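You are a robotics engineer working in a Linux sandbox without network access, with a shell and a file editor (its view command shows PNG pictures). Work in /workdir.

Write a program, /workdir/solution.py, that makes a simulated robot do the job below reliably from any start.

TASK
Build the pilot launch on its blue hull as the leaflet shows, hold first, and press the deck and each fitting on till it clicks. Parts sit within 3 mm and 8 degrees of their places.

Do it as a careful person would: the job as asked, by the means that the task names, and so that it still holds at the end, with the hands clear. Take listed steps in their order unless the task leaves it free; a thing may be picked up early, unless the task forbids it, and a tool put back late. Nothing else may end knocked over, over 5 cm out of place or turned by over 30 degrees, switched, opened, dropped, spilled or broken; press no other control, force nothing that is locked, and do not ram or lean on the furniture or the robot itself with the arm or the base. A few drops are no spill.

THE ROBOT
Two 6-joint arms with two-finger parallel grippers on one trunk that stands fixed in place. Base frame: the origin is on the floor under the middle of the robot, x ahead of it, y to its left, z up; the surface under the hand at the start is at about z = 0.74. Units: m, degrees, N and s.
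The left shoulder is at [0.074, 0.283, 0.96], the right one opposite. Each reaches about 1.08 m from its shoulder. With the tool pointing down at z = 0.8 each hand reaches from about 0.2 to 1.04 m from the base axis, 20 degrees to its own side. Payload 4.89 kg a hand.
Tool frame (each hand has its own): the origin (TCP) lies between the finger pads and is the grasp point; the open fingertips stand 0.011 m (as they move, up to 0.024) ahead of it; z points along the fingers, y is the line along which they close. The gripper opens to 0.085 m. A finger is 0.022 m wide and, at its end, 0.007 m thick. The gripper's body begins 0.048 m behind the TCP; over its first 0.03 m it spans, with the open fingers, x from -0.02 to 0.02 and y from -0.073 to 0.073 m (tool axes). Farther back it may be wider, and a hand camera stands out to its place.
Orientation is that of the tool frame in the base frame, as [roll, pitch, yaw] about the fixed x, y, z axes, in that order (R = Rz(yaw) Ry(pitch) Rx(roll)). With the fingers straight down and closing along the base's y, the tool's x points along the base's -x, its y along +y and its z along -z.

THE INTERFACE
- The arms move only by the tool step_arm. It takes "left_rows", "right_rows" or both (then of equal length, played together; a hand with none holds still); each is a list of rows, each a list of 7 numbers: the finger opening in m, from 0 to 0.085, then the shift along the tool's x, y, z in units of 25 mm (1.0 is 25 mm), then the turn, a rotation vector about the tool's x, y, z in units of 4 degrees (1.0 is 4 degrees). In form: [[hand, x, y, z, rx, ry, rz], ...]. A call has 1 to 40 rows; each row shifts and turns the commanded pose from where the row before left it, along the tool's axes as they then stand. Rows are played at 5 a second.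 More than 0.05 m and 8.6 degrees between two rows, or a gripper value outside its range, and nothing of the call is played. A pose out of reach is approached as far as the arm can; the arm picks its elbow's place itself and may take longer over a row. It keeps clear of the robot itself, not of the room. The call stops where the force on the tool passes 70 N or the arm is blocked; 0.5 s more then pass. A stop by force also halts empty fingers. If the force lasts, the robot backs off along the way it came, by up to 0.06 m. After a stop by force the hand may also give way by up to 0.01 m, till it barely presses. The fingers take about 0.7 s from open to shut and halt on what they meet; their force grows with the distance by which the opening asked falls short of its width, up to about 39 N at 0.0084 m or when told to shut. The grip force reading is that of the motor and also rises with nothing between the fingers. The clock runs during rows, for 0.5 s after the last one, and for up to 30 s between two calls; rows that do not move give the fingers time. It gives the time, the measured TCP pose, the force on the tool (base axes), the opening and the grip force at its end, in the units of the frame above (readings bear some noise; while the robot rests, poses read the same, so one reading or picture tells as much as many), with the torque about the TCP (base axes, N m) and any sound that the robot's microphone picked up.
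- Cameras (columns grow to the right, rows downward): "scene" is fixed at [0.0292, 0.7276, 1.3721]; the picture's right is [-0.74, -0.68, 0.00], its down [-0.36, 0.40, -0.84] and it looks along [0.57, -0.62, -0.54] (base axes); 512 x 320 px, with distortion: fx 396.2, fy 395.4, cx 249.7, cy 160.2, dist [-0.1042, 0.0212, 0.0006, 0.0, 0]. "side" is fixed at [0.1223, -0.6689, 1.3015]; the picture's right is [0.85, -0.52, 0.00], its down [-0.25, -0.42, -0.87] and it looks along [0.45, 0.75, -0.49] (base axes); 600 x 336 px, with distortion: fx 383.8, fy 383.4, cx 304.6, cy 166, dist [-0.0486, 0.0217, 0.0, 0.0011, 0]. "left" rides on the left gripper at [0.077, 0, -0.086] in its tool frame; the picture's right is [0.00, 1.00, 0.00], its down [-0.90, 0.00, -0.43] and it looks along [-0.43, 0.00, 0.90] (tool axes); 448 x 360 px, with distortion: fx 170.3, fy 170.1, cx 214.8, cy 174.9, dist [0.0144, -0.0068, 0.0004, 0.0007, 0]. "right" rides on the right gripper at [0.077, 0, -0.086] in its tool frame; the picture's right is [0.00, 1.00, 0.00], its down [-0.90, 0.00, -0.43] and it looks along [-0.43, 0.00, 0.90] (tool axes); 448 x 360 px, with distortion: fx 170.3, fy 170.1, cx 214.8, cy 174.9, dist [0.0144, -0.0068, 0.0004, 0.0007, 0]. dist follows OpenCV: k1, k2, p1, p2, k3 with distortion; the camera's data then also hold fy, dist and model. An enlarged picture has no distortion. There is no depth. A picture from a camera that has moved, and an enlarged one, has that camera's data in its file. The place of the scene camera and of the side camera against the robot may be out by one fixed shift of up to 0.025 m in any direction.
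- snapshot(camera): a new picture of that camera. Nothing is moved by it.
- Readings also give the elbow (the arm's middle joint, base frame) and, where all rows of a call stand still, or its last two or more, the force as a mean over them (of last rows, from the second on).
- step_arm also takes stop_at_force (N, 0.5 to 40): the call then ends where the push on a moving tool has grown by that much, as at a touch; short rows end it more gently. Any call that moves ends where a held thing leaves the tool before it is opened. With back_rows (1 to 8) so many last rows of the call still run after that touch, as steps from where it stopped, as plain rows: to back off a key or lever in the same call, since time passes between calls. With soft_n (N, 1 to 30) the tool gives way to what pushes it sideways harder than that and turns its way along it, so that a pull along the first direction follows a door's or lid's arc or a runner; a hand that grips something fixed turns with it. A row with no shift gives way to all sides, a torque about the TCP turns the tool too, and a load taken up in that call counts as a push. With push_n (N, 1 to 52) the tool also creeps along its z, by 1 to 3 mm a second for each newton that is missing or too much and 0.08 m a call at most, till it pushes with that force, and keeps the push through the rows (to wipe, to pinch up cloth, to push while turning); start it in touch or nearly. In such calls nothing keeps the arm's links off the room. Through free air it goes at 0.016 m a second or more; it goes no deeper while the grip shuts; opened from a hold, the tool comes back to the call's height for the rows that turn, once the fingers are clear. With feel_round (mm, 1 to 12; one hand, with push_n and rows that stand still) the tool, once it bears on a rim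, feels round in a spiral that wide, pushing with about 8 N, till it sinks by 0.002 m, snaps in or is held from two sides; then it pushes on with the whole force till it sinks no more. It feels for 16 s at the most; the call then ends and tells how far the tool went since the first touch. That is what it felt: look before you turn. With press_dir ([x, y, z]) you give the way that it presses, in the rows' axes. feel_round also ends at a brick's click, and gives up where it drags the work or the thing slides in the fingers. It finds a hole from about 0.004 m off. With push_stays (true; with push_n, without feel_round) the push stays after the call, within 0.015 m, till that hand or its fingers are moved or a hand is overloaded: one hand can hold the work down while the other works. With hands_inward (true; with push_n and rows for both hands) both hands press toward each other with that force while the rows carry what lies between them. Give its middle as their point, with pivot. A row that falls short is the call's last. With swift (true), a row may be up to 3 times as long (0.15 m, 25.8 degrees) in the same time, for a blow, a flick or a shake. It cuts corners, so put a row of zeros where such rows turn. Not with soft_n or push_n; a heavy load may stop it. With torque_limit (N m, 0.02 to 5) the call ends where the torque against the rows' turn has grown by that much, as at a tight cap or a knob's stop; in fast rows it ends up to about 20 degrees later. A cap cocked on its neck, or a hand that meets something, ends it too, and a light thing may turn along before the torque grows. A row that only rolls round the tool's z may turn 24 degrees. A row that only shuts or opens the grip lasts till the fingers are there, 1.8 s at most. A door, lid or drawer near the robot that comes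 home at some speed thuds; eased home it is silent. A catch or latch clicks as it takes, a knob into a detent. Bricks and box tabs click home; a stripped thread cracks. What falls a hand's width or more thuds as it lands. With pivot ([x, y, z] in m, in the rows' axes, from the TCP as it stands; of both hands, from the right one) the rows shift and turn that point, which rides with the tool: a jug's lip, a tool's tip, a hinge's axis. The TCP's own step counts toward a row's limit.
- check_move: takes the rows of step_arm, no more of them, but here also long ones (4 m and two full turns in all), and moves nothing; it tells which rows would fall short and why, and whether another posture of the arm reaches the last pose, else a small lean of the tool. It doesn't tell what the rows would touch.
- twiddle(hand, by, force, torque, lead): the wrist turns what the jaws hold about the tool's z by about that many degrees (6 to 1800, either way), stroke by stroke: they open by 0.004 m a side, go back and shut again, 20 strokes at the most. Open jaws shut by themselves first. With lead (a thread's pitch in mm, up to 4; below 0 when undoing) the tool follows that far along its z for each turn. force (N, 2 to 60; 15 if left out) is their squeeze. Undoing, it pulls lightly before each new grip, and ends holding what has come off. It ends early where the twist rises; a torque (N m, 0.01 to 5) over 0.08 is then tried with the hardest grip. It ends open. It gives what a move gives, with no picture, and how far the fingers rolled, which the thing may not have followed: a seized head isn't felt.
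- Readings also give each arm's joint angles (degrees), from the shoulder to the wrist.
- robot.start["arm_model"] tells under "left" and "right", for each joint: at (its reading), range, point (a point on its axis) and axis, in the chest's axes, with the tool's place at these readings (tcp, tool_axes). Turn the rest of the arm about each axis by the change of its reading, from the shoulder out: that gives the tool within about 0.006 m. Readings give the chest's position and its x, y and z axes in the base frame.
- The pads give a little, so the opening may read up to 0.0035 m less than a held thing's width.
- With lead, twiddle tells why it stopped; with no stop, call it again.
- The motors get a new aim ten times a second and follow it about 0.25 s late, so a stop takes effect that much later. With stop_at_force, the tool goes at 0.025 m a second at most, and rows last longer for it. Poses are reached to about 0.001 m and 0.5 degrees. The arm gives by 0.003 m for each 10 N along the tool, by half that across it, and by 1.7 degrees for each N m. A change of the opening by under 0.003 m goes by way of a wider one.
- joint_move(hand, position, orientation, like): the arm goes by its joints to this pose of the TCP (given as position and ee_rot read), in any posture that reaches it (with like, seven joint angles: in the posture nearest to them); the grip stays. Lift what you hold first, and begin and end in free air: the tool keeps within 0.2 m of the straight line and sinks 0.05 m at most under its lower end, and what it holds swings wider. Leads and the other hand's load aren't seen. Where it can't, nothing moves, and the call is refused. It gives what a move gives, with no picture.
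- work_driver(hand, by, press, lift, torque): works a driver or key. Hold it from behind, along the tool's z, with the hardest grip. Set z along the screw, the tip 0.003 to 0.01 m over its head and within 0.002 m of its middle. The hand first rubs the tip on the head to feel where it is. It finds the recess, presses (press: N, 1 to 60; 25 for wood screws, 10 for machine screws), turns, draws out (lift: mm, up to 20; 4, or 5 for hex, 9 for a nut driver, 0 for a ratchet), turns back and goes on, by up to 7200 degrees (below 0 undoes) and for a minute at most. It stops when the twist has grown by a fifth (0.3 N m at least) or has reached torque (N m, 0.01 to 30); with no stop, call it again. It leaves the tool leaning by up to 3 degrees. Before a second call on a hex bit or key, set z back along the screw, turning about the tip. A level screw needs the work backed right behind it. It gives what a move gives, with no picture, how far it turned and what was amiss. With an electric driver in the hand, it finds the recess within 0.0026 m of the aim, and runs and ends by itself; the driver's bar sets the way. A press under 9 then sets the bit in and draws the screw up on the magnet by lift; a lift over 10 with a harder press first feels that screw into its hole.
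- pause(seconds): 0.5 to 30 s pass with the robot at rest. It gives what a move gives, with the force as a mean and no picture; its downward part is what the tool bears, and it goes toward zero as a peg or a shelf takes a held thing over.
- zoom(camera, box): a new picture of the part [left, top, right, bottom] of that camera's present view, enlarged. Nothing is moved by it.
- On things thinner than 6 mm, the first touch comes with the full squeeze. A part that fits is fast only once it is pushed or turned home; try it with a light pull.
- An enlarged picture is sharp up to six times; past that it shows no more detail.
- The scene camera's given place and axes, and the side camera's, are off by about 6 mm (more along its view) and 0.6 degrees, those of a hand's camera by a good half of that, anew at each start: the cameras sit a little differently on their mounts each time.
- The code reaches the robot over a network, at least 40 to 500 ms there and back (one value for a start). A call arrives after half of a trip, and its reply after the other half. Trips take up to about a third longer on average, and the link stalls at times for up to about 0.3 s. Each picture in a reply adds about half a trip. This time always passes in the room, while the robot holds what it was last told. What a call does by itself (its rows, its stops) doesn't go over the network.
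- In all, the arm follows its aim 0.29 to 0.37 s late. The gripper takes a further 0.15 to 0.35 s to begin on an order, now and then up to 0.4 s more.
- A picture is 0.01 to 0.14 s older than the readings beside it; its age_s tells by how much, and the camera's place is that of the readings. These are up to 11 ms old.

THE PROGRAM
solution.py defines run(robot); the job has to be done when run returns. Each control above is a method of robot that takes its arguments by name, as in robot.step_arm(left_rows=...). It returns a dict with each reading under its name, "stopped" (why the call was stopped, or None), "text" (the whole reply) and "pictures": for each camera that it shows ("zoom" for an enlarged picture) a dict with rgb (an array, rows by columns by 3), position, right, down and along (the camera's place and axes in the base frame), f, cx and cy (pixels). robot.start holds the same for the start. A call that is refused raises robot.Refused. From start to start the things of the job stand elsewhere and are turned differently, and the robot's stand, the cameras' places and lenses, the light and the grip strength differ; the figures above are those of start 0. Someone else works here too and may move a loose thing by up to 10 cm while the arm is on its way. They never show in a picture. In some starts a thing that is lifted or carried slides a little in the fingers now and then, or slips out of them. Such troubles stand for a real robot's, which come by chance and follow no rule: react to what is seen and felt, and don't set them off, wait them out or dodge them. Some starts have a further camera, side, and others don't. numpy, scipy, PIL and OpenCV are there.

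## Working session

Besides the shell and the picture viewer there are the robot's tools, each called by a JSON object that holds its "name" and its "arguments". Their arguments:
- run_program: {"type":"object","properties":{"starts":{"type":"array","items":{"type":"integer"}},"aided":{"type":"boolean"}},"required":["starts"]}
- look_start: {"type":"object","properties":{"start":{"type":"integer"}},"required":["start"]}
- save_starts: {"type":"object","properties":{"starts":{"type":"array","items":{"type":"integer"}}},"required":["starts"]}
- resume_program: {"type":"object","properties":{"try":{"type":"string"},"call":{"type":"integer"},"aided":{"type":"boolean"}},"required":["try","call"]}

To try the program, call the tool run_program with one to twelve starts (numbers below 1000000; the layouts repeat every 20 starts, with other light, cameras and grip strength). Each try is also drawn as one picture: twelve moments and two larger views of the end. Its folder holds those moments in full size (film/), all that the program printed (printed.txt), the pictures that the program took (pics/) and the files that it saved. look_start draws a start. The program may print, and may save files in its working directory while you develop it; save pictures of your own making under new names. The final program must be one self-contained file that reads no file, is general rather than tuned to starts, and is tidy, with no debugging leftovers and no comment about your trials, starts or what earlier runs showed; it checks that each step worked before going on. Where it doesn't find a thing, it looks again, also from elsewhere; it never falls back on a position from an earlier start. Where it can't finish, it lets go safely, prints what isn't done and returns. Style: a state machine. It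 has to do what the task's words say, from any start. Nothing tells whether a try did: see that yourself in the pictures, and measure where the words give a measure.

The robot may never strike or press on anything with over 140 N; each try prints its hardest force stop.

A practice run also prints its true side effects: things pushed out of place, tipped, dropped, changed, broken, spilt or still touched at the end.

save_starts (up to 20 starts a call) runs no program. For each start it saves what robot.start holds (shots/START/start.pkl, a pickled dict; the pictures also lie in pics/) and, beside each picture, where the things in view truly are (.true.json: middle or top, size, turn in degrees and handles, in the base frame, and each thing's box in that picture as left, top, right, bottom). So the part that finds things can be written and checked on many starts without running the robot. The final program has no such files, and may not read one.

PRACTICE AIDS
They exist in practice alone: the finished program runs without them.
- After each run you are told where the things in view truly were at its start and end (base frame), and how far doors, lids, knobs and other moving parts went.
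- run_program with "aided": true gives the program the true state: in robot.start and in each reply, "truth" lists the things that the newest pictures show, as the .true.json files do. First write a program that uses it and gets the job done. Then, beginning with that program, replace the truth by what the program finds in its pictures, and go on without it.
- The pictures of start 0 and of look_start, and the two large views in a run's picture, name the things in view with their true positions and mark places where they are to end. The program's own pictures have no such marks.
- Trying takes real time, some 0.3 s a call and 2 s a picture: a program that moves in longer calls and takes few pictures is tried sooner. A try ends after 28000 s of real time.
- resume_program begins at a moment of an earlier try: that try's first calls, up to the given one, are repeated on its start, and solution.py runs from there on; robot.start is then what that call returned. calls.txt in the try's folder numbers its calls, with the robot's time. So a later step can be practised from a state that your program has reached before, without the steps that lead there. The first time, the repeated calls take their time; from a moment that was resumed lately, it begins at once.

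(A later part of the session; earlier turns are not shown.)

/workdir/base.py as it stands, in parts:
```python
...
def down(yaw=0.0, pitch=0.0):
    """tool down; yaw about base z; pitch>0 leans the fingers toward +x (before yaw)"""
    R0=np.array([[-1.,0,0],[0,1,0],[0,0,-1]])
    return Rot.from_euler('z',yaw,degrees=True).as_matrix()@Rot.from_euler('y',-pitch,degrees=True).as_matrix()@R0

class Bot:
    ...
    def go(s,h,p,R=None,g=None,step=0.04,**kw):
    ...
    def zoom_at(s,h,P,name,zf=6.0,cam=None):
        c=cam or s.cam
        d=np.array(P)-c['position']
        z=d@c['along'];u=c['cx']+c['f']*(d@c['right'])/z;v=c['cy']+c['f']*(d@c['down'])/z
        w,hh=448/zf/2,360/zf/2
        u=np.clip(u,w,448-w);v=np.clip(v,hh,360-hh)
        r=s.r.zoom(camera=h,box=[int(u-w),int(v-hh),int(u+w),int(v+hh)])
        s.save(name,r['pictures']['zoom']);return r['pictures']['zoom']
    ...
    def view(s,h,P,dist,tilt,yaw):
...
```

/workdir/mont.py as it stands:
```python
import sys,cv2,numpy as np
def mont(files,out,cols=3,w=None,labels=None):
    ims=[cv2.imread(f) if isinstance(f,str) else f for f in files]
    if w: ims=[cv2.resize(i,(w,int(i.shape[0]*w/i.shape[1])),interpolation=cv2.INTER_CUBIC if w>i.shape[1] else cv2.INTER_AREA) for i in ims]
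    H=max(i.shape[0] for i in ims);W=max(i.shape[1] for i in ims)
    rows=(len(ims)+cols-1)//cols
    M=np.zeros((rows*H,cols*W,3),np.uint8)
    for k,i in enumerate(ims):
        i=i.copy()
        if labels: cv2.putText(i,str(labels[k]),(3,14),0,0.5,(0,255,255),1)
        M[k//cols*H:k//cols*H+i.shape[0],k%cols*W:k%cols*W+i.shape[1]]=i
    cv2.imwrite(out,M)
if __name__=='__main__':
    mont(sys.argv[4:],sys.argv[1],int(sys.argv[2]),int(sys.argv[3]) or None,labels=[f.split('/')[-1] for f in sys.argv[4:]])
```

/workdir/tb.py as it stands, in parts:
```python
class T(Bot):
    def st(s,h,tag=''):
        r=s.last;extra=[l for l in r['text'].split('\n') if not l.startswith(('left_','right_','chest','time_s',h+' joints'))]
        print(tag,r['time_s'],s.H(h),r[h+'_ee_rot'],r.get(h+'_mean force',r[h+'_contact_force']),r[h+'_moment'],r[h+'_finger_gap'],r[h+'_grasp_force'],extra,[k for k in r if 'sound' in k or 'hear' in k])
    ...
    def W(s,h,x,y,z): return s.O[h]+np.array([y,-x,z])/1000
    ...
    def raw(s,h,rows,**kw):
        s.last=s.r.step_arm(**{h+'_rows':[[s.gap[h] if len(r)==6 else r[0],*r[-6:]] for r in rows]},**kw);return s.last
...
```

View /workdir/pics/a.png

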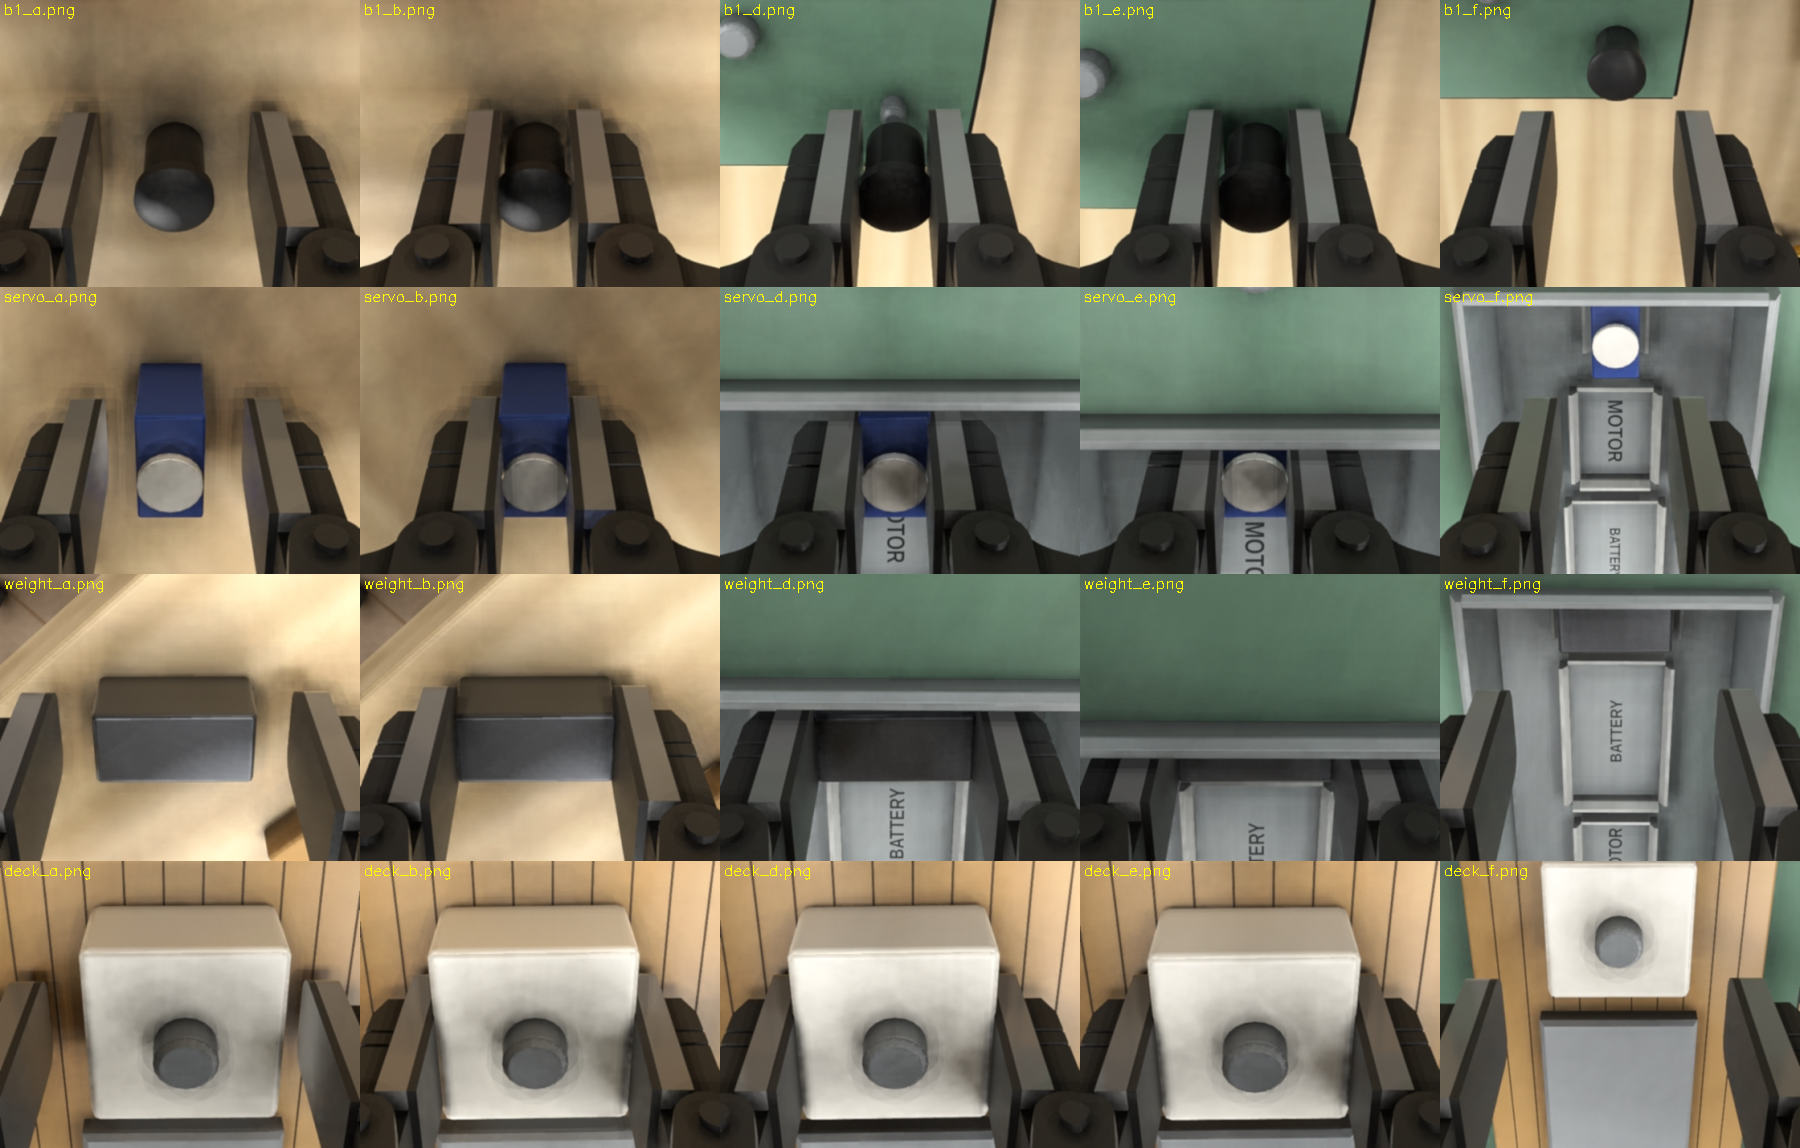

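```bash
cd /workdir; tail -32 runs/008_start0/calls.txt | tr '\n' ';'; cat > body.py <<'E'
def run(robot):
    b=T(robot);h='left';b.gap[h]=0
    b.last=robot.pause(seconds=0.5);b.st(h,'start')
    def side(n):
        for i,x in enumerate((90,20)):
            b.zoom_at('right',b.W('right',x,-44,75),f'{n}{i}',4)
    b.go('right',[0.5,-0.2,0.98],down())
    b.view('right',b.W('right',90,-44,75),0.2,62,50)
    side('s0_')
    b.raw(h,[[0,0,0.04,0,0,0]]*14,stop_at_force=4);b.st(h,' touch')
    b.raw(h,[[0]*6]*10,push_n=12);b.st(h,'push12');side('s1_')
    b.raw(h,[[0]*6]*10,push_n=12,soft_n=1);b.st(h,'soft');side('s2_')
    b.raw(h,[[0]*6]*10,push_n=25,feel_round=3);b.st(h,'feel');side('s3_')
E
cat base.py tb.py body.py > solution.py
```

```text
134 176.9 s zoom;135 178.5 s step_arm;136 179.4 s step_arm;137 179.5 s zoom;138 182.1 s step_arm;139 183.0 s step_arm;140 183.0 s zoom;141 184.8 s step_arm;142 186.6 s step_arm;143 187.5 s step_arm;144 187.6 s zoom;145 190.2 s step_arm;146 191.6 s step_arm;147 192.9 s step_arm;148 194.3 s step_arm;149 195.6 s step_arm;150 196.9 s step_arm;151 198.3 s step_arm;152 199.6 s step_arm;153 200.9 s step_arm;154 202.3 s step_arm;155 203.6 s step_arm;156 205.0 s step_arm;157 206.3 s step_arm;158 207.7 s step_arm;159 208.6 s step_arm;160 209.5 s step_arm;161 209.6 s zoom;162 212.0 s step_arm;163 213.3 s step_arm;164 214.3 s step_arm;165 214.3 s zoom;
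```

{"name": "resume_program", "arguments": {"try": "runs/008_start0", "call": 144}}

```text
start 0: the program ran to its end; ended at 206 s after 16 calls; force stops 0; side effects: pl deck is still touched; picture: runs/009_start0/film.png
truly, at the start (base frame, m): steering servo middle [0.71, 0.348, 0.753], turned 55.0 degrees; launch motor middle [0.505, 0.391, 0.75], turned 17.0 degrees; launch battery middle [0.779, 0.429, 0.75], turned 20.0 degrees; trim weight middle [0.374, 0.089, 0.748], turned -43.0 degrees; main deck middle [0.457, 0.182, 0.758], turned -87.0 degrees; deck bollard middle [0.758, 0.128, 0.75], turned 122.0 degrees; deck bollard middle [0.382, 0.314, 0.75], turned -32.0 degrees; deck bollard middle [0.722, 0.226, 0.75], turned 5.0 degrees; deck bollard middle [0.583, 0.399, 0.75], turned -102.0 degrees; towing post middle [0.818, -0.26, 0.753], turned -165.0 degrees; anchor winch middle [0.386, -0.239, 0.753], turned -45.0 degrees; launch cabin middle [0.486, 0.013, 0.756], turned 116.0 degrees; life raft middle [0.727, 0.051, 0.753], turned -96.0 degrees; mushroom vent middle [0.425, -0.081, 0.75], turned -154.0 degrees; smoke stack middle [0.488, -0.145, 0.757], turned -118.0 degrees; wheelhouse middle [0.75, -0.17, 0.756], turned -105.0 degrees
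truly, at the end (base frame, m): steering servo middle [0.609, 0.173, 0.79], turned -90.0 degrees; launch motor middle [0.505, 0.391, 0.75], turned 17.0 degrees; launch battery middle [0.779, 0.429, 0.75], turned 20.0 degrees; trim weight middle [0.609, 0.019, 0.784], turned 90.0 degrees; main deck middle [0.609, 0.097, 0.829], turned -90.0 degrees; deck bollard middle [0.758, 0.128, 0.75], turned 122.0 degrees; deck bollard middle [0.645, 0.244, 0.82], turned 57.0 degrees; deck bollard middle [0.722, 0.226, 0.75], turned 5.0 degrees; deck bollard middle [0.575, 0.244, 0.82], turned -13.0 degrees; towing post middle [0.818, -0.26, 0.753], turned -165.0 degrees; anchor winch middle [0.386, -0.239, 0.753], turned -45.0 degrees; launch cabin middle [0.486, 0.013, 0.756], turned 116.0 degrees; life raft middle [0.727, 0.051, 0.753], turned -96.0 degrees; mushroom vent middle [0.425, -0.081, 0.75], turned -154.0 degrees; smoke stack middle [0.488, -0.145, 0.757], turned -118.0 degrees; wheelhouse middle [0.75, -0.17, 0.756], turned -105.0 degrees
start 188.5 [-33.7  -0.9 122.9] [180.0, 0.1, 89.9] [0.16, 0.05, -0.9] [0.03, 0.02, 0.03] 0.0379 38.8 [] []
 touch 197.0 [-33.2  -0.5 116.2] [179.9, -0.1, 89.9] [1.4, 1.4, 0.9] [0.11, -0.06, -0.01] 0.0379 39.9 ["stopped in row 10 (left hand): the force on the tool changed by as much as was asked; the commanded pose now lies on the row's line, as far along as the tool got"] []
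push12 199.8 [-33.2   0.2 115.1] [179.9, -0.6, 90.0] [-0.93, -1.89, 9.38] [0.47, 0.11, 0.06] 0.0379 38.6 [] []
soft 202.7 [-33.    0.6 114.2] [179.9, -0.7, 89.8] [0.31, -0.17, 10.75] [0.53, 0.13, -0.04] 0.0379 38.7 [] []
feel 205.9 [-36.1   0.8 109.9] [179.6, 2.9, 89.6] [-0.07, 2.35, 9.89] [0.11, -0.06, 0.04] 0.0379 38.8 ['the left tool went since the first touch: [-0.0001, 0.003, -0.0044]', 'heard: snap', 'stopped in row 10 (left hand): it sank and bears again, or is held from two sides; the commanded pose is now the measured one'] ['heard']
```

```bash
cd /workdir; ls; ls src runs shots; cat src/a_head.py src/b_shape.py src/d_view.py
```

```text
base.py
body.py
fit1.py
fit2.py
fit3.py
fit4.py
fit5.py
fit6.py
fit7.py
geofit.py
hull0.pkl
hull1.pkl
lib.py
mont.py
mounts0.pkl
ortho.py
pics
rect.py
runs
shots
solution.py
src
start0
tb.py
runs:
002_start1
003_start0
004_start0
005_start0
006_start0
007_start0
008_start0
009_start0

shots:
0
1
10
11
12
13
14
15
16
17
18
19
2
3
4
5
6
7
8
9

src:
a_head.py
b_shape.py
d_view.py
"""Builds the pilot launch: finds hull and parts with the hand cameras, then fits the parts in the leaflet's order."""
from dataclasses import dataclass, field

import cv2
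import numpy as np
from scipy import ndimage
from scipy.spatial import ConvexHull
from scipy.spatial.transform import Rotation

MM = 0.001
TABLE = 0.74
HANDS = ("left", "right")
UP = np.array([0.0, 0.0, 1.0])


# ---------------------------------------------------------------- poses

def turn(vector):
    """Rotation matrix of a rotation vector in degrees."""
    return cv2.Rodrigues(np.radians(np.asarray(vector, float)))[0]


def turn_of(matrix):
    return Rotation.from_matrix(matrix).as_rotvec(degrees=True)


def pose(position=(0, 0, 0), rotation=None, yaw=0.0):
    out = np.eye(4)
    out[:3, :3] = turn([0, 0, yaw]) if rotation is None else rotation
    out[:3, 3] = position
    return out


def inverse(frame):
    return pose(-frame[:3, :3].T @ frame[:3, 3], frame[:3, :3].T)


def carry(frame, points):
    return np.asarray(points) @ frame[:3, :3].T + frame[:3, 3]


def shifted(frame, shift):
    return pose(frame[:3, 3] + shift, frame[:3, :3])


def twist(vector):
    """Pose of a shift in m followed by a rotation vector in degrees."""
    return pose(vector[:3], turn(vector[3:]))


def yaw_of(frame):
    return np.degrees(np.arctan2(frame[1, 0], frame[0, 0]))


def wrap(angle, period=360.0):
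    return (angle + period / 2) % period - period / 2


def unit(vectors):
    return vectors / np.maximum(np.linalg.norm(vectors, axis=-1, keepdims=True), 1e-12)


def apart(a, b):
    """Distance and angle between two poses."""
    return np.linalg.norm(a[:3, 3] - b[:3, 3]), np.linalg.norm(turn_of(a[:3, :3].T @ b[:3, :3]))


# ---------------------------------------------------------------- shapes

class Solid:
    """A convex body of one colour, given by its corners in mm."""

    def __init__(self, corners, tone, fillet=0.0):
        self.corners = np.asarray(corners, float) * MM
        self.tone, self.fillet = tone, fillet * MM
        self.mesh = ConvexHull(self.corners)
        self.planes = np.unique(self.mesh.equations.round(7), axis=0)

    def edge_samples(self, spacing):
        """Rows of point, direction, both face normals, length and fillet along every edge."""
        rows = []
        normals = self.mesh.equations[:, :3]
        for face, neighbours in enumerate(self.mesh.neighbors):
            for k, other in enumerate(neighbours):
                if other < face or normals[face] @ normals[other] > 0.9999:
                    continue
                a, b = self.corners[np.delete(self.mesh.simplices[face], k)]
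                length = np.linalg.norm(b - a)
                count = max(1, round(length / spacing))
                fillet = self.fillet if normals[face] @ normals[other] < 0.2 else 0.0
                for share in (np.arange(count) + 0.5) / count:
                    rows.append([*(a + share * (b - a)), *((b - a) / length), *normals[face], *normals[other],
                                 length / count, fillet])
        return np.array(rows)

    def skin_samples(self, spacing):
        """Evenly strewn points of the surface and their normals."""
        triangles = self.corners[self.mesh.simplices]
        sides = triangles[:, 1:] - triangles[:, :1]
        areas = np.cumsum(np.linalg.norm(np.cross(sides[:, 0], sides[:, 1]), axis=1) / 2)
        count = max(4, int(areas[-1] / spacing ** 2))
        faces = np.searchsorted(areas, (np.arange(count) + 0.5) / count * areas[-1])
        shares = np.outer(np.arange(1, count + 1), [0.754878, 0.569840]) % 1
        shares = np.where(shares.sum(1, keepdims=True) > 1, 1 - shares, shares)
        points = triangles[faces, 0] + np.einsum("nk,nkd->nd", shares, sides[faces])
        return points, self.mesh.equations[faces, :3]

    def hides(self, points, eye):
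        """Whether this body stands between each point and the eye."""
        rays = unit(eye - points)
        depth = (points + 0.5 * MM * rays) @ self.planes[:, :3].T + self.planes[:, 3] + 0.03 * MM
        slope = rays @ self.planes[:, :3].T
        cross = -depth / np.where(np.abs(slope) < 1e-9, 1e-9, slope)
        enter = np.where(slope < -1e-9, cross, 0.0).max(1).clip(0)
        return enter < np.where(slope >= -1e-9, cross, 1.0).min(1)


def block(length, width, bottom, top, tone, x=0.0, y=0.0, fillet=0.0, chamfer=0.0):
    levels = [(bottom, 0.0), (top, chamfer)] + ([(top - chamfer, 0.0)] if chamfer else [])
    return Solid([(x + i * (length / 2 - inset), y + j * (width / 2 - inset), z)
                  for z, inset in levels for i in (-1, 1) for j in (-1, 1)], tone, fillet)


def turned(profile, tone, x=0.0, y=0.0, z=0.0, axis="z", fillet=0.0):
    """A body of revolution from (radius, place along the axis) pairs."""
    angles = np.linspace(0, 2 * np.pi, 32, endpoint=False)
    points = np.array([(r * np.cos(a), r * np.sin(a), h) for r, h in profile for a in angles])
    order = {"z": [0, 1, 2], "y": [0, 2, 1], "x": [2, 0, 1]}[axis]
    return Solid(points[:, order] + (x, y, z), tone, fillet)


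def peg(radius, bottom, top, x=0.0, y=0.0, chamfer=1.0):
    return turned([(radius, bottom), (radius, top - chamfer), (radius - chamfer, top)], "grey", x, y)


class Shape:
    """Solids in one frame, with the sample points that pictures are compared with."""

    def __init__(self, solids, spacing=1.5, unseen=()):
        self.solids = list(solids) + list(unseen)
        edges = [solid.edge_samples(spacing * MM) for solid in solids]
        self.edge_owner = np.concatenate([np.full(len(rows), k) for k, rows in enumerate(edges)])
        self.edges = np.vstack(edges)
        skins = [solid.skin_samples(1.5 * spacing * MM) for solid in solids]
        self.skin_owner = np.concatenate([np.full(len(points), k) for k, (points, _) in enumerate(skins)])
        self.skin = np.vstack([points for points, _ in skins])
        self.skin_normal = np.vstack([normals for _, normals in skins])
        self.corners = np.vstack([solid.corners for solid in self.solids])
        self.low, self.high = self.corners.min(0), self.corners.max(0)
        self.middle = (self.low + self.high) / 2
        self.radius = np.linalg.norm(self.corners - self.middle, axis=1).max()

    def hides(self, points, eye, owners=None):
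        hidden = np.zeros(len(points), bool)
        for k, solid in enumerate(self.solids):
            test = ~hidden if owners is None else ~hidden & (owners != k)
            if test.any():
                hidden[test] = solid.hides(points[test], eye)
        return hidden

    def outline(self, eye):
        """Points, directions and lengths of the contours and sharp creases seen from the eye."""
        point, first, second = self.edges[:, :3], self.edges[:, 6:9], self.edges[:, 9:12]
        facing_first = ((eye - point) * first).sum(1) > 0
        facing_second = ((eye - point) * second).sum(1) > 0
        contour = facing_first != facing_second
        crease = facing_first & facing_second & ((first * second).sum(1) < 0.75)
        index = np.flatnonzero(contour | crease)
        index = index[~self.hides(point[index], eye, self.edge_owner[index])]
        rows = self.edges[index]
        bisector = rows[:, 6:9] + rows[:, 9:12]
        outward = unit(np.cross(rows[:, 3:6], eye - rows[:, :3]))
        outward *= np.sign((outward * bisector).sum(1))[:, None]
        outward = np.where(contour[index, None], outward, unit(bisector))
        return rows[:, :3] + rows[:, 13:] * (outward - bisector), rows[:, 3:6], rows[:, 12], index

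    def face(self, eye):
        """Surface points seen from the eye, and the number of the solid that each lies on."""
        index = np.flatnonzero((unit(eye - self.skin) * self.skin_normal).sum(1) > 0.25)
        index = index[~self.hides(self.skin[index], eye, self.skin_owner[index])]
        return self.skin[index], self.skin_owner[index]


# ---------------------------------------------------------------- pictures

CAMERA = pose((0.077, 0, -0.086), np.column_stack([(0, 1, 0), unit(np.array([-0.9028, 0, -0.43])),
                                                    unit(np.array([-0.43, 0, 0.9028]))]))


class View:
    """An enlarged picture of a hand camera, with the camera's place and what stands in front of it."""

    def __init__(self, picture, hand, mount, screens=()):
        axes = np.column_stack([picture["right"], picture["down"], picture["along"]])
        self.given = pose(picture["position"], Rotation.from_matrix(axes).as_matrix())
        self.frame = self.given @ mount
        self.hand, self.screens = hand, list(screens)
        self.f, self.centre = picture["f"], np.array([picture["cx"], picture["cy"]])
        self.rgb = np.asarray(picture["rgb"])
        self.size = np.array(self.rgb.shape[1::-1])
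        root = np.sqrt(self.rgb.astype(np.float32) + 12)
        self.smooth = cv2.GaussianBlur(root / root.mean(), (0, 0), 0.9)

    @property
    def eye(self):
        return self.frame[:3, 3]

    def project(self, points):
        local = (np.asarray(points) - self.eye) @ self.frame[:3, :3]
        return self.centre + self.f * local[..., :2] / np.maximum(local[..., 2:], 1e-3)

    def on_level(self, pixels, height):
        """Where the rays through these pixels meet a level plane."""
        local = (np.asarray(pixels, float) - self.centre) / self.f
        rays = local @ self.frame[:3, :2].T + self.frame[:3, 2]
        return self.eye + rays * (height - self.eye[2]) / np.minimum(rays[..., 2:], -1e-3)

    def inside(self, pixels, margin=2):
        return ((pixels >= margin) & (pixels <= self.size - 1 - margin)).all(-1)

    def shows(self, points, margin=2):
        shown = self.inside(self.project(points), margin)
        for shape, frame in self.screens:
            if shown.any():
                back = inverse(frame)
                shown[shown] = ~shape.hides(carry(back, points[shown]), carry(back, self.eye))
        return shown

    def outline(self, shape, frame):
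        """The shape's visible edge points, their pixels, the normals there and the lengths in pixels."""
        points, directions, lengths, index = shape.outline(carry(inverse(frame), self.eye))
        points, directions = carry(frame, points), directions @ frame[:3, :3].T
        keep = self.shows(points)
        points, directions, lengths = points[keep], directions[keep], lengths[keep]
        pixels = self.project(points)
        steps = self.project(points + directions * lengths[:, None]) - pixels
        self.index = index[keep]
        return points, pixels, unit(steps) @ np.array([[0, -1.0], [1.0, 0]]), np.linalg.norm(steps, axis=1)

    def edge_offsets(self, pixels, normals, reach):
        """Offset along each normal to the most likely edge within reach pixels, and how clear that edge is."""
        half = int(2.5 * reach) + 3
        steps = np.arange(-half, half + 1.0)
        line = pixels[:, None] + steps[None, :, None] * normals[:, None]
        sideways = normals[:, None, ::-1] * (1.5, -1.5)
        profile = sum(cv2.remap(self.smooth, (line + k * sideways).astype(np.float32), None, cv2.INTER_LINEAR,
                                borderMode=cv2.BORDER_REPLICATE) for k in (-1, 0, 1)) / 3
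        slope = np.linalg.norm(profile[:, 2:] - profile[:, :-2], axis=2) / 2
        before, here, after = slope[:, :-2], slope[:, 1:-1], slope[:, 2:]
        place = steps[2:-2] + (0.5 * (before - after) / np.minimum(before - 2 * here + after, -1e-9)).clip(-1, 1)
        clear = ((here >= before) & (here > after)) * here ** 2 / (here ** 2 + 0.03 ** 2)
        best = (clear * np.sqrt(here) * np.exp(-0.5 * (place / reach) ** 2)).argmax(1)
        rows = np.arange(len(pixels))
        return place[rows, best], clear[rows, best]

    def measure(self, shape, frame, reach):
        """Edge points, how their pixel offsets change as they move, these offsets, and weights."""
        points, pixels, normals, lengths = self.outline(shape, frame)
        if not len(points):
            return points, points, lengths, lengths, lengths
        offsets, clear = self.edge_offsets(pixels, normals, reach)
        depth = (points - self.eye) @ self.frame[:3, 2]
        local = np.column_stack([self.f * normals, -((pixels - self.centre) * normals).sum(1)])
        return points, local @ self.frame[:3, :3].T / depth[:, None], offsets, clear, lengths


def leverage(points, pulls, frame):
    """How the offsets of edge points change with a twist about the frame's axes."""
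    axes = frame[:3, :3]
    return np.hstack([pulls @ axes, np.radians(np.cross(points - frame[:3, 3], pulls) @ axes)])


def robust_step(rows, offsets, weights, scale, spread, so_far):
    """Least-squares step that discounts outliers and keeps the total change within its likely spread."""
    step = np.zeros(rows.shape[1])
    for width in (2.0, 1.4, 1.0, 0.7, 0.7):
        trust = weights / (1 + ((offsets - rows @ step) / (width * scale)) ** 2) ** 2
        scaled = rows * spread
        normal = scaled.T @ (scaled * trust[:, None]) + np.eye(len(spread))
        step = spread * np.linalg.solve(normal, scaled.T @ (trust * offsets) - so_far / spread)
    return step
```

```bash
cd /workdir; cat lib.py base.py tb.py body.py; cat geofit.py
```

```text
import glob,pickle,sys,os
_here=os.path.dirname(os.path.abspath(__file__))
exec(compile(''.join(open(f).read() for f in sorted(glob.glob(_here+'/src/[a-y]_*.py'))),'SRC','exec'))
np.set_printoptions(precision=4,suppress=True,linewidth=160)
from mont import mont
def draw(view,items,scale=2,crop=None):
    im=cv2.resize(np.ascontiguousarray(view.rgb[:,:,::-1]),None,fx=scale,fy=scale,interpolation=cv2.INTER_CUBIC)
    allp=[]
    for shape,frame in items:
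        _,px,_,_=view.outline(shape,frame)
        for p in px:
            q=(p+.5)*scale-.5;cv2.circle(im,(int(round(q[0])),int(round(q[1]))),1 if scale>1 else 0,(255,0,255),-1);allp.append(q)
    if crop and allp:
        c=((np.min(allp,0)+np.max(allp,0))/2).astype(int)
        im=cv2.getRectSubPix(im,(crop,crop),(float(c[0]),float(c[1])))
    return im
import numpy as np, cv2, pickle, time
from scipy.spatial.transform import Rotation as Rot

def down(yaw=0.0, pitch=0.0):
    """tool down; yaw about base z; pitch>0 leans the fingers toward +x (before yaw)"""
    R0=np.array([[-1.,0,0],[0,1,0],[0,0,-1]])
    return Rot.from_euler('z',yaw,degrees=True).as_matrix()@Rot.from_euler('y',-pitch,degrees=True).as_matrix()@R0

class Bot:
    def __init__(s,robot):
        s.r=robot; s.last=robot.start
        s.gap={'left':0.085,'right':0.085}
        s.n=0
    def pose(s,h):
        return np.array(s.last[h+'_position']),Rot.from_euler('xyz',s.last[h+'_ee_rot'],degrees=True).as_matrix()
    def rows(s,p0,R0,p1,R1,g,step=0.04,turn=8):
        rv=Rot.from_matrix(R0.T@R1).as_rotvec(degrees=True)
        n=max(1,int(np.ceil(max(np.linalg.norm(p1-p0)/step,np.linalg.norm(rv)/turn))))
        out=[];R=R0
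        for i in range(n):
            d=R.T@(p1-p0)/n
            out.append([g,*(d/0.025),*(rv/n/4)])
            R=R@Rot.from_rotvec(rv/n,degrees=True).as_matrix()
        return [[float(x) for x in r] for r in out]
    def go(s,h,p,R=None,g=None,step=0.04,**kw):
        p0,R0=s.pose(h)
        if R is None:R=R0
        if g is not None: s.gap[h]=g
        rows=s.rows(p0,R0,np.array(p,float),R,s.gap[h],step)
        for i in range(0,len(rows),40):
            s.last=s.r.step_arm(**{h+'_rows':rows[i:i+40]},**kw)
            if s.last['stopped']: print('stopped',s.last['stopped']);break
        return s.last
    def save(s,name,pic):
        cv2.imwrite(name+'.png',pic['rgb'][:,:,::-1])
        pickle.dump(pic,open(name+'.pkl','wb'))
    def zoom_at(s,h,P,name,zf=6.0,cam=None):
        c=cam or s.cam
        d=np.array(P)-c['position']
        z=d@c['along'];u=c['cx']+c['f']*(d@c['right'])/z;v=c['cy']+c['f']*(d@c['down'])/z
        w,hh=448/zf/2,360/zf/2
        u=np.clip(u,w,448-w);v=np.clip(v,hh,360-hh)
        r=s.r.zoom(camera=h,box=[int(u-w),int(v-hh),int(u+w),int(v+hh)])
        s.save(name,r['pictures']['zoom']);return r['pictures']['zoom']
    def snap(s,h,name):
        r=s.r.snapshot(camera=h);s.cam=r['pictures'][h];s.save(name,s.cam);return s.cam
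    def view(s,h,P,dist,tilt,yaw):
        R=down(yaw,tilt-25.5);al=R@np.array([-0.43,0,0.9028])
        p=np.array(P)-al*dist-R@np.array([0.077,0,-0.086])
        for k in range(3):
            s.go(h,p,R,step=0.03)
            p0,R0=s.pose(h)
            e=np.linalg.norm(p0-p),np.linalg.norm(Rot.from_matrix(R0.T@R).as_rotvec(degrees=True))
            if e[0]<0.003 and e[1]<1.5:break
            print('short',h,P,tilt,yaw,e,s.last['stopped'],s.last['text'][:0])
        s.last=s.r.pause(seconds=0.6)
        p0,R0=s.pose(h)
        s.cam=dict(position=p0+R0@np.array([0.077,0,-0.086]),right=R0[:,1],down=R0@np.array([-0.9028,0,-0.43]),along=R0@np.array([-0.43,0,0.9028]),f=170.3,cx=214.8,cy=174.9)
class T(Bot):
    def st(s,h,tag=''):
        r=s.last;extra=[l for l in r['text'].split('\n') if not l.startswith(('left_','right_','chest','time_s',h+' joints'))]
        print(tag,r['time_s'],s.H(h),r[h+'_ee_rot'],r.get(h+'_mean force',r[h+'_contact_force']),r[h+'_moment'],r[h+'_finger_gap'],r[h+'_grasp_force'],extra,[k for k in r if 'sound' in k or 'hear' in k])
    O={'left':np.array([0.6087,0.096,0.739]),'right':np.array([0.6101,0.0949,0.74])}
    def W(s,h,x,y,z): return s.O[h]+np.array([y,-x,z])/1000
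    def H(s,h):
        d=(s.pose(h)[0]-s.O[h])*1000;return np.round([-d[1],d[0],d[2]],1)
    def raw(s,h,rows,**kw):
        s.last=s.r.step_arm(**{h+'_rows':[[s.gap[h] if len(r)==6 else r[0],*r[-6:]] for r in rows]},**kw);return s.last
    def z(s,h,name):
        s.raw(h,[[0]*6]);r=s.r.zoom(camera=h,box=[165,165,265,245]);s.save(name,r['pictures']['zoom']);pickle.dump(s.last,open(name+'.rd','wb'))
    def pick(s,h,n,xy,yaw,w,zt):
        """zt: TCP height over table, mm"""
        z0=s.O[h][2];s.go(h,[*s.pose(h)[0][:2],0.97])
        s.go(h,[*xy,0.95],down(yaw),g=w+0.016);s.go(h,[*xy,z0+0.08],down(yaw));s.go(h,[*xy,z0+zt/1000],down(yaw),step=0.015)
        s.z(h,n+'_a');s.st(h,n+' at')
        s.gap[h]=0;s.raw(h,[[0]*6]*2);s.st(h,n+' shut');s.z(h,n+'_b')
        s.go(h,[*xy,0.95],down(yaw),step=0.02);s.z(h,n+'_c');s.st(h,n+' up')
    def hover(s,h,n,x,y,z,yaw,zt):
        s.go(h,s.W(h,x,y,210),down(yaw));s.go(h,s.W(h,x,y,z+zt+12),down(yaw),step=0.02);s.z(h,n+'_d');s.st(h,n+' hover; seat z %.1f'%(z+zt))
    def sink(s,h,n,fmax=30,N=14):
        s.raw(h,[[0,0,0.04,0,0,0]]*14,stop_at_force=4);s.st(h,' touch')
        for k in range(N):
            r=s.raw(h,[[0,0,0.06,0,0,0],[0]*6,[0]*6]);s.st(h,' step')
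            if r[h+'_mean force'][2]>fmax or 'click' in r['text']:break
    def leave(s,h,n,w):
        s.raw(h,[[0,0,-0.08,0,0,0]]);s.z(h,n+'_e')
        s.gap[h]=w+0.01;s.raw(h,[[0]*6]*2);s.go(h,s.pose(h)[0]+[0,0,0.06],step=0.02);s.z(h,n+'_f');s.st(h,' left')
def run(robot):
    b=T(robot);h='left';b.gap[h]=0
    b.last=robot.pause(seconds=0.5);b.st(h,'start')
    def side(n):
        for i,x in enumerate((90,20)):
            b.zoom_at('right',b.W('right',x,-44,75),f'{n}{i}',4)
    b.go('right',[0.5,-0.2,0.98],down())
    b.view('right',b.W('right',90,-44,75),0.2,62,50)
    side('s0_')
    b.raw(h,[[0,0,0.04,0,0,0]]*14,stop_at_force=4);b.st(h,' touch')
    b.raw(h,[[0]*6]*10,push_n=12);b.st(h,'push12');side('s1_')
    b.raw(h,[[0]*6]*10,push_n=12,soft_n=1);b.st(h,'soft');side('s2_')
    b.raw(h,[[0]*6]*10,push_n=25,feel_round=3);b.st(h,'feel');side('s3_')
from lib import *
from scipy.spatial import cKDTree
def geofit(items,mounts,reaches,fitcam=True,verbose=True,camsp=1.0):
    """items: dict(make=fn(params)->Shape, par={name:val}, free=[names], frame=4x4, views=[View], spread=6vec)"""
    for it,reach in enumerate(reaches):
        cols=12;lay=[]
        for I in items: lay.append(cols);cols+=6+len(I['free'])
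        A=[];B=[];W=[];tag=[]
        sp=np.zeros(cols);sp[:12]=np.tile([.004]*3+[.5]*3,2)*(camsp if fitcam else 1e-6)
        for n,(I,c0) in enumerate(zip(items,lay)):
            S=I['make'](I['par']);I['shape']=S
            sp[c0:c0+6]=I.get('spread',[.01,.01,1e-7,1e-5,1e-5,5]);sp[c0+6:c0+6+len(I['free'])]=0.5
            def key(S):
                e=S.edges;return np.column_stack([e[:,:3],(e[:,6:9]+e[:,9:12])*.03,np.abs(e[:,3:6])*.03,S.edge_owner])
            D=[]
            for k in I['free']:
                S2=I['make']({**I['par'],k:I['par'][k]+0.02});j=cKDTree(key(S2)).query(key(S))[1]
                d=(S2.edges[j,:3]-S.edges[:,:3]);t=S.edges[:,3:6];d-=t*(d*t).sum(1)[:,None]
                d[np.linalg.norm(d,axis=1)>0.0002]=0
                d-= (S2.edges[j,13:]-S.edges[:,13:])*0.3*(S.edges[:,6:9]+S.edges[:,9:12])
                D.append(d/0.02@I['frame'][:3,:3].T)
            for v in I['views']:
                v.frame=v.given@mounts[v.hand]
                P,g,r,w,l=v.measure(S,I['frame'],reach*v.f/1000 if reach>3 else reach)
                J=np.zeros((len(P),cols));h=HANDS.index(v.hand)*6
                J[:,h:h+6]=-leverage(P,g,v.frame);J[:,c0:c0+6]=leverage(P,g,I['frame'])
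                for k,d in enumerate(D):J[:,c0+6+k]=(d[v.index]*g).sum(1)
                A.append(J);B.append(r);W.append(w*l/10);tag.append(np.full(len(P),n))
        A=np.vstack(A);B=np.concatenate(B);W=np.concatenate(W);tag=np.concatenate(tag)
        st=robust_step(A,B,W,max(reach*0.7,1.0),sp,np.zeros(cols))
        for k,h in enumerate(HANDS):mounts[h]=mounts[h]@twist(st[6*k:6*k+6])
        for I,c0 in zip(items,lay):
            I['frame']=I['frame']@twist(st[c0:c0+6])
            for k,n in enumerate(I['free']):I['par'][n]+=float(np.clip(st[c0+6+k],-1,1))
    for I in items:
        I['shape']=I['make'](I['par'])
        for v in I['views']:v.frame=v.given@mounts[v.hand]
    if verbose:
        for h in HANDS:print(h,mounts[h][:3,3]*1000,turn_of(mounts[h][:3,:3]))
        for n,I in enumerate(items):
            m=tag==n
            print(I.get('name'),I['frame'][:3,3],round(yaw_of(I['frame']),1),'med %.2f'%np.median(np.abs(B[m])),'in %.2f'%np.average(np.abs(B[m])<1,weights=W[m]),{k:round(I['par'][k],2) for k in I['free']})
def load(f,hand,mounts=None):
    return View(pickle.load(open(f,'rb')),hand,np.eye(4))
```

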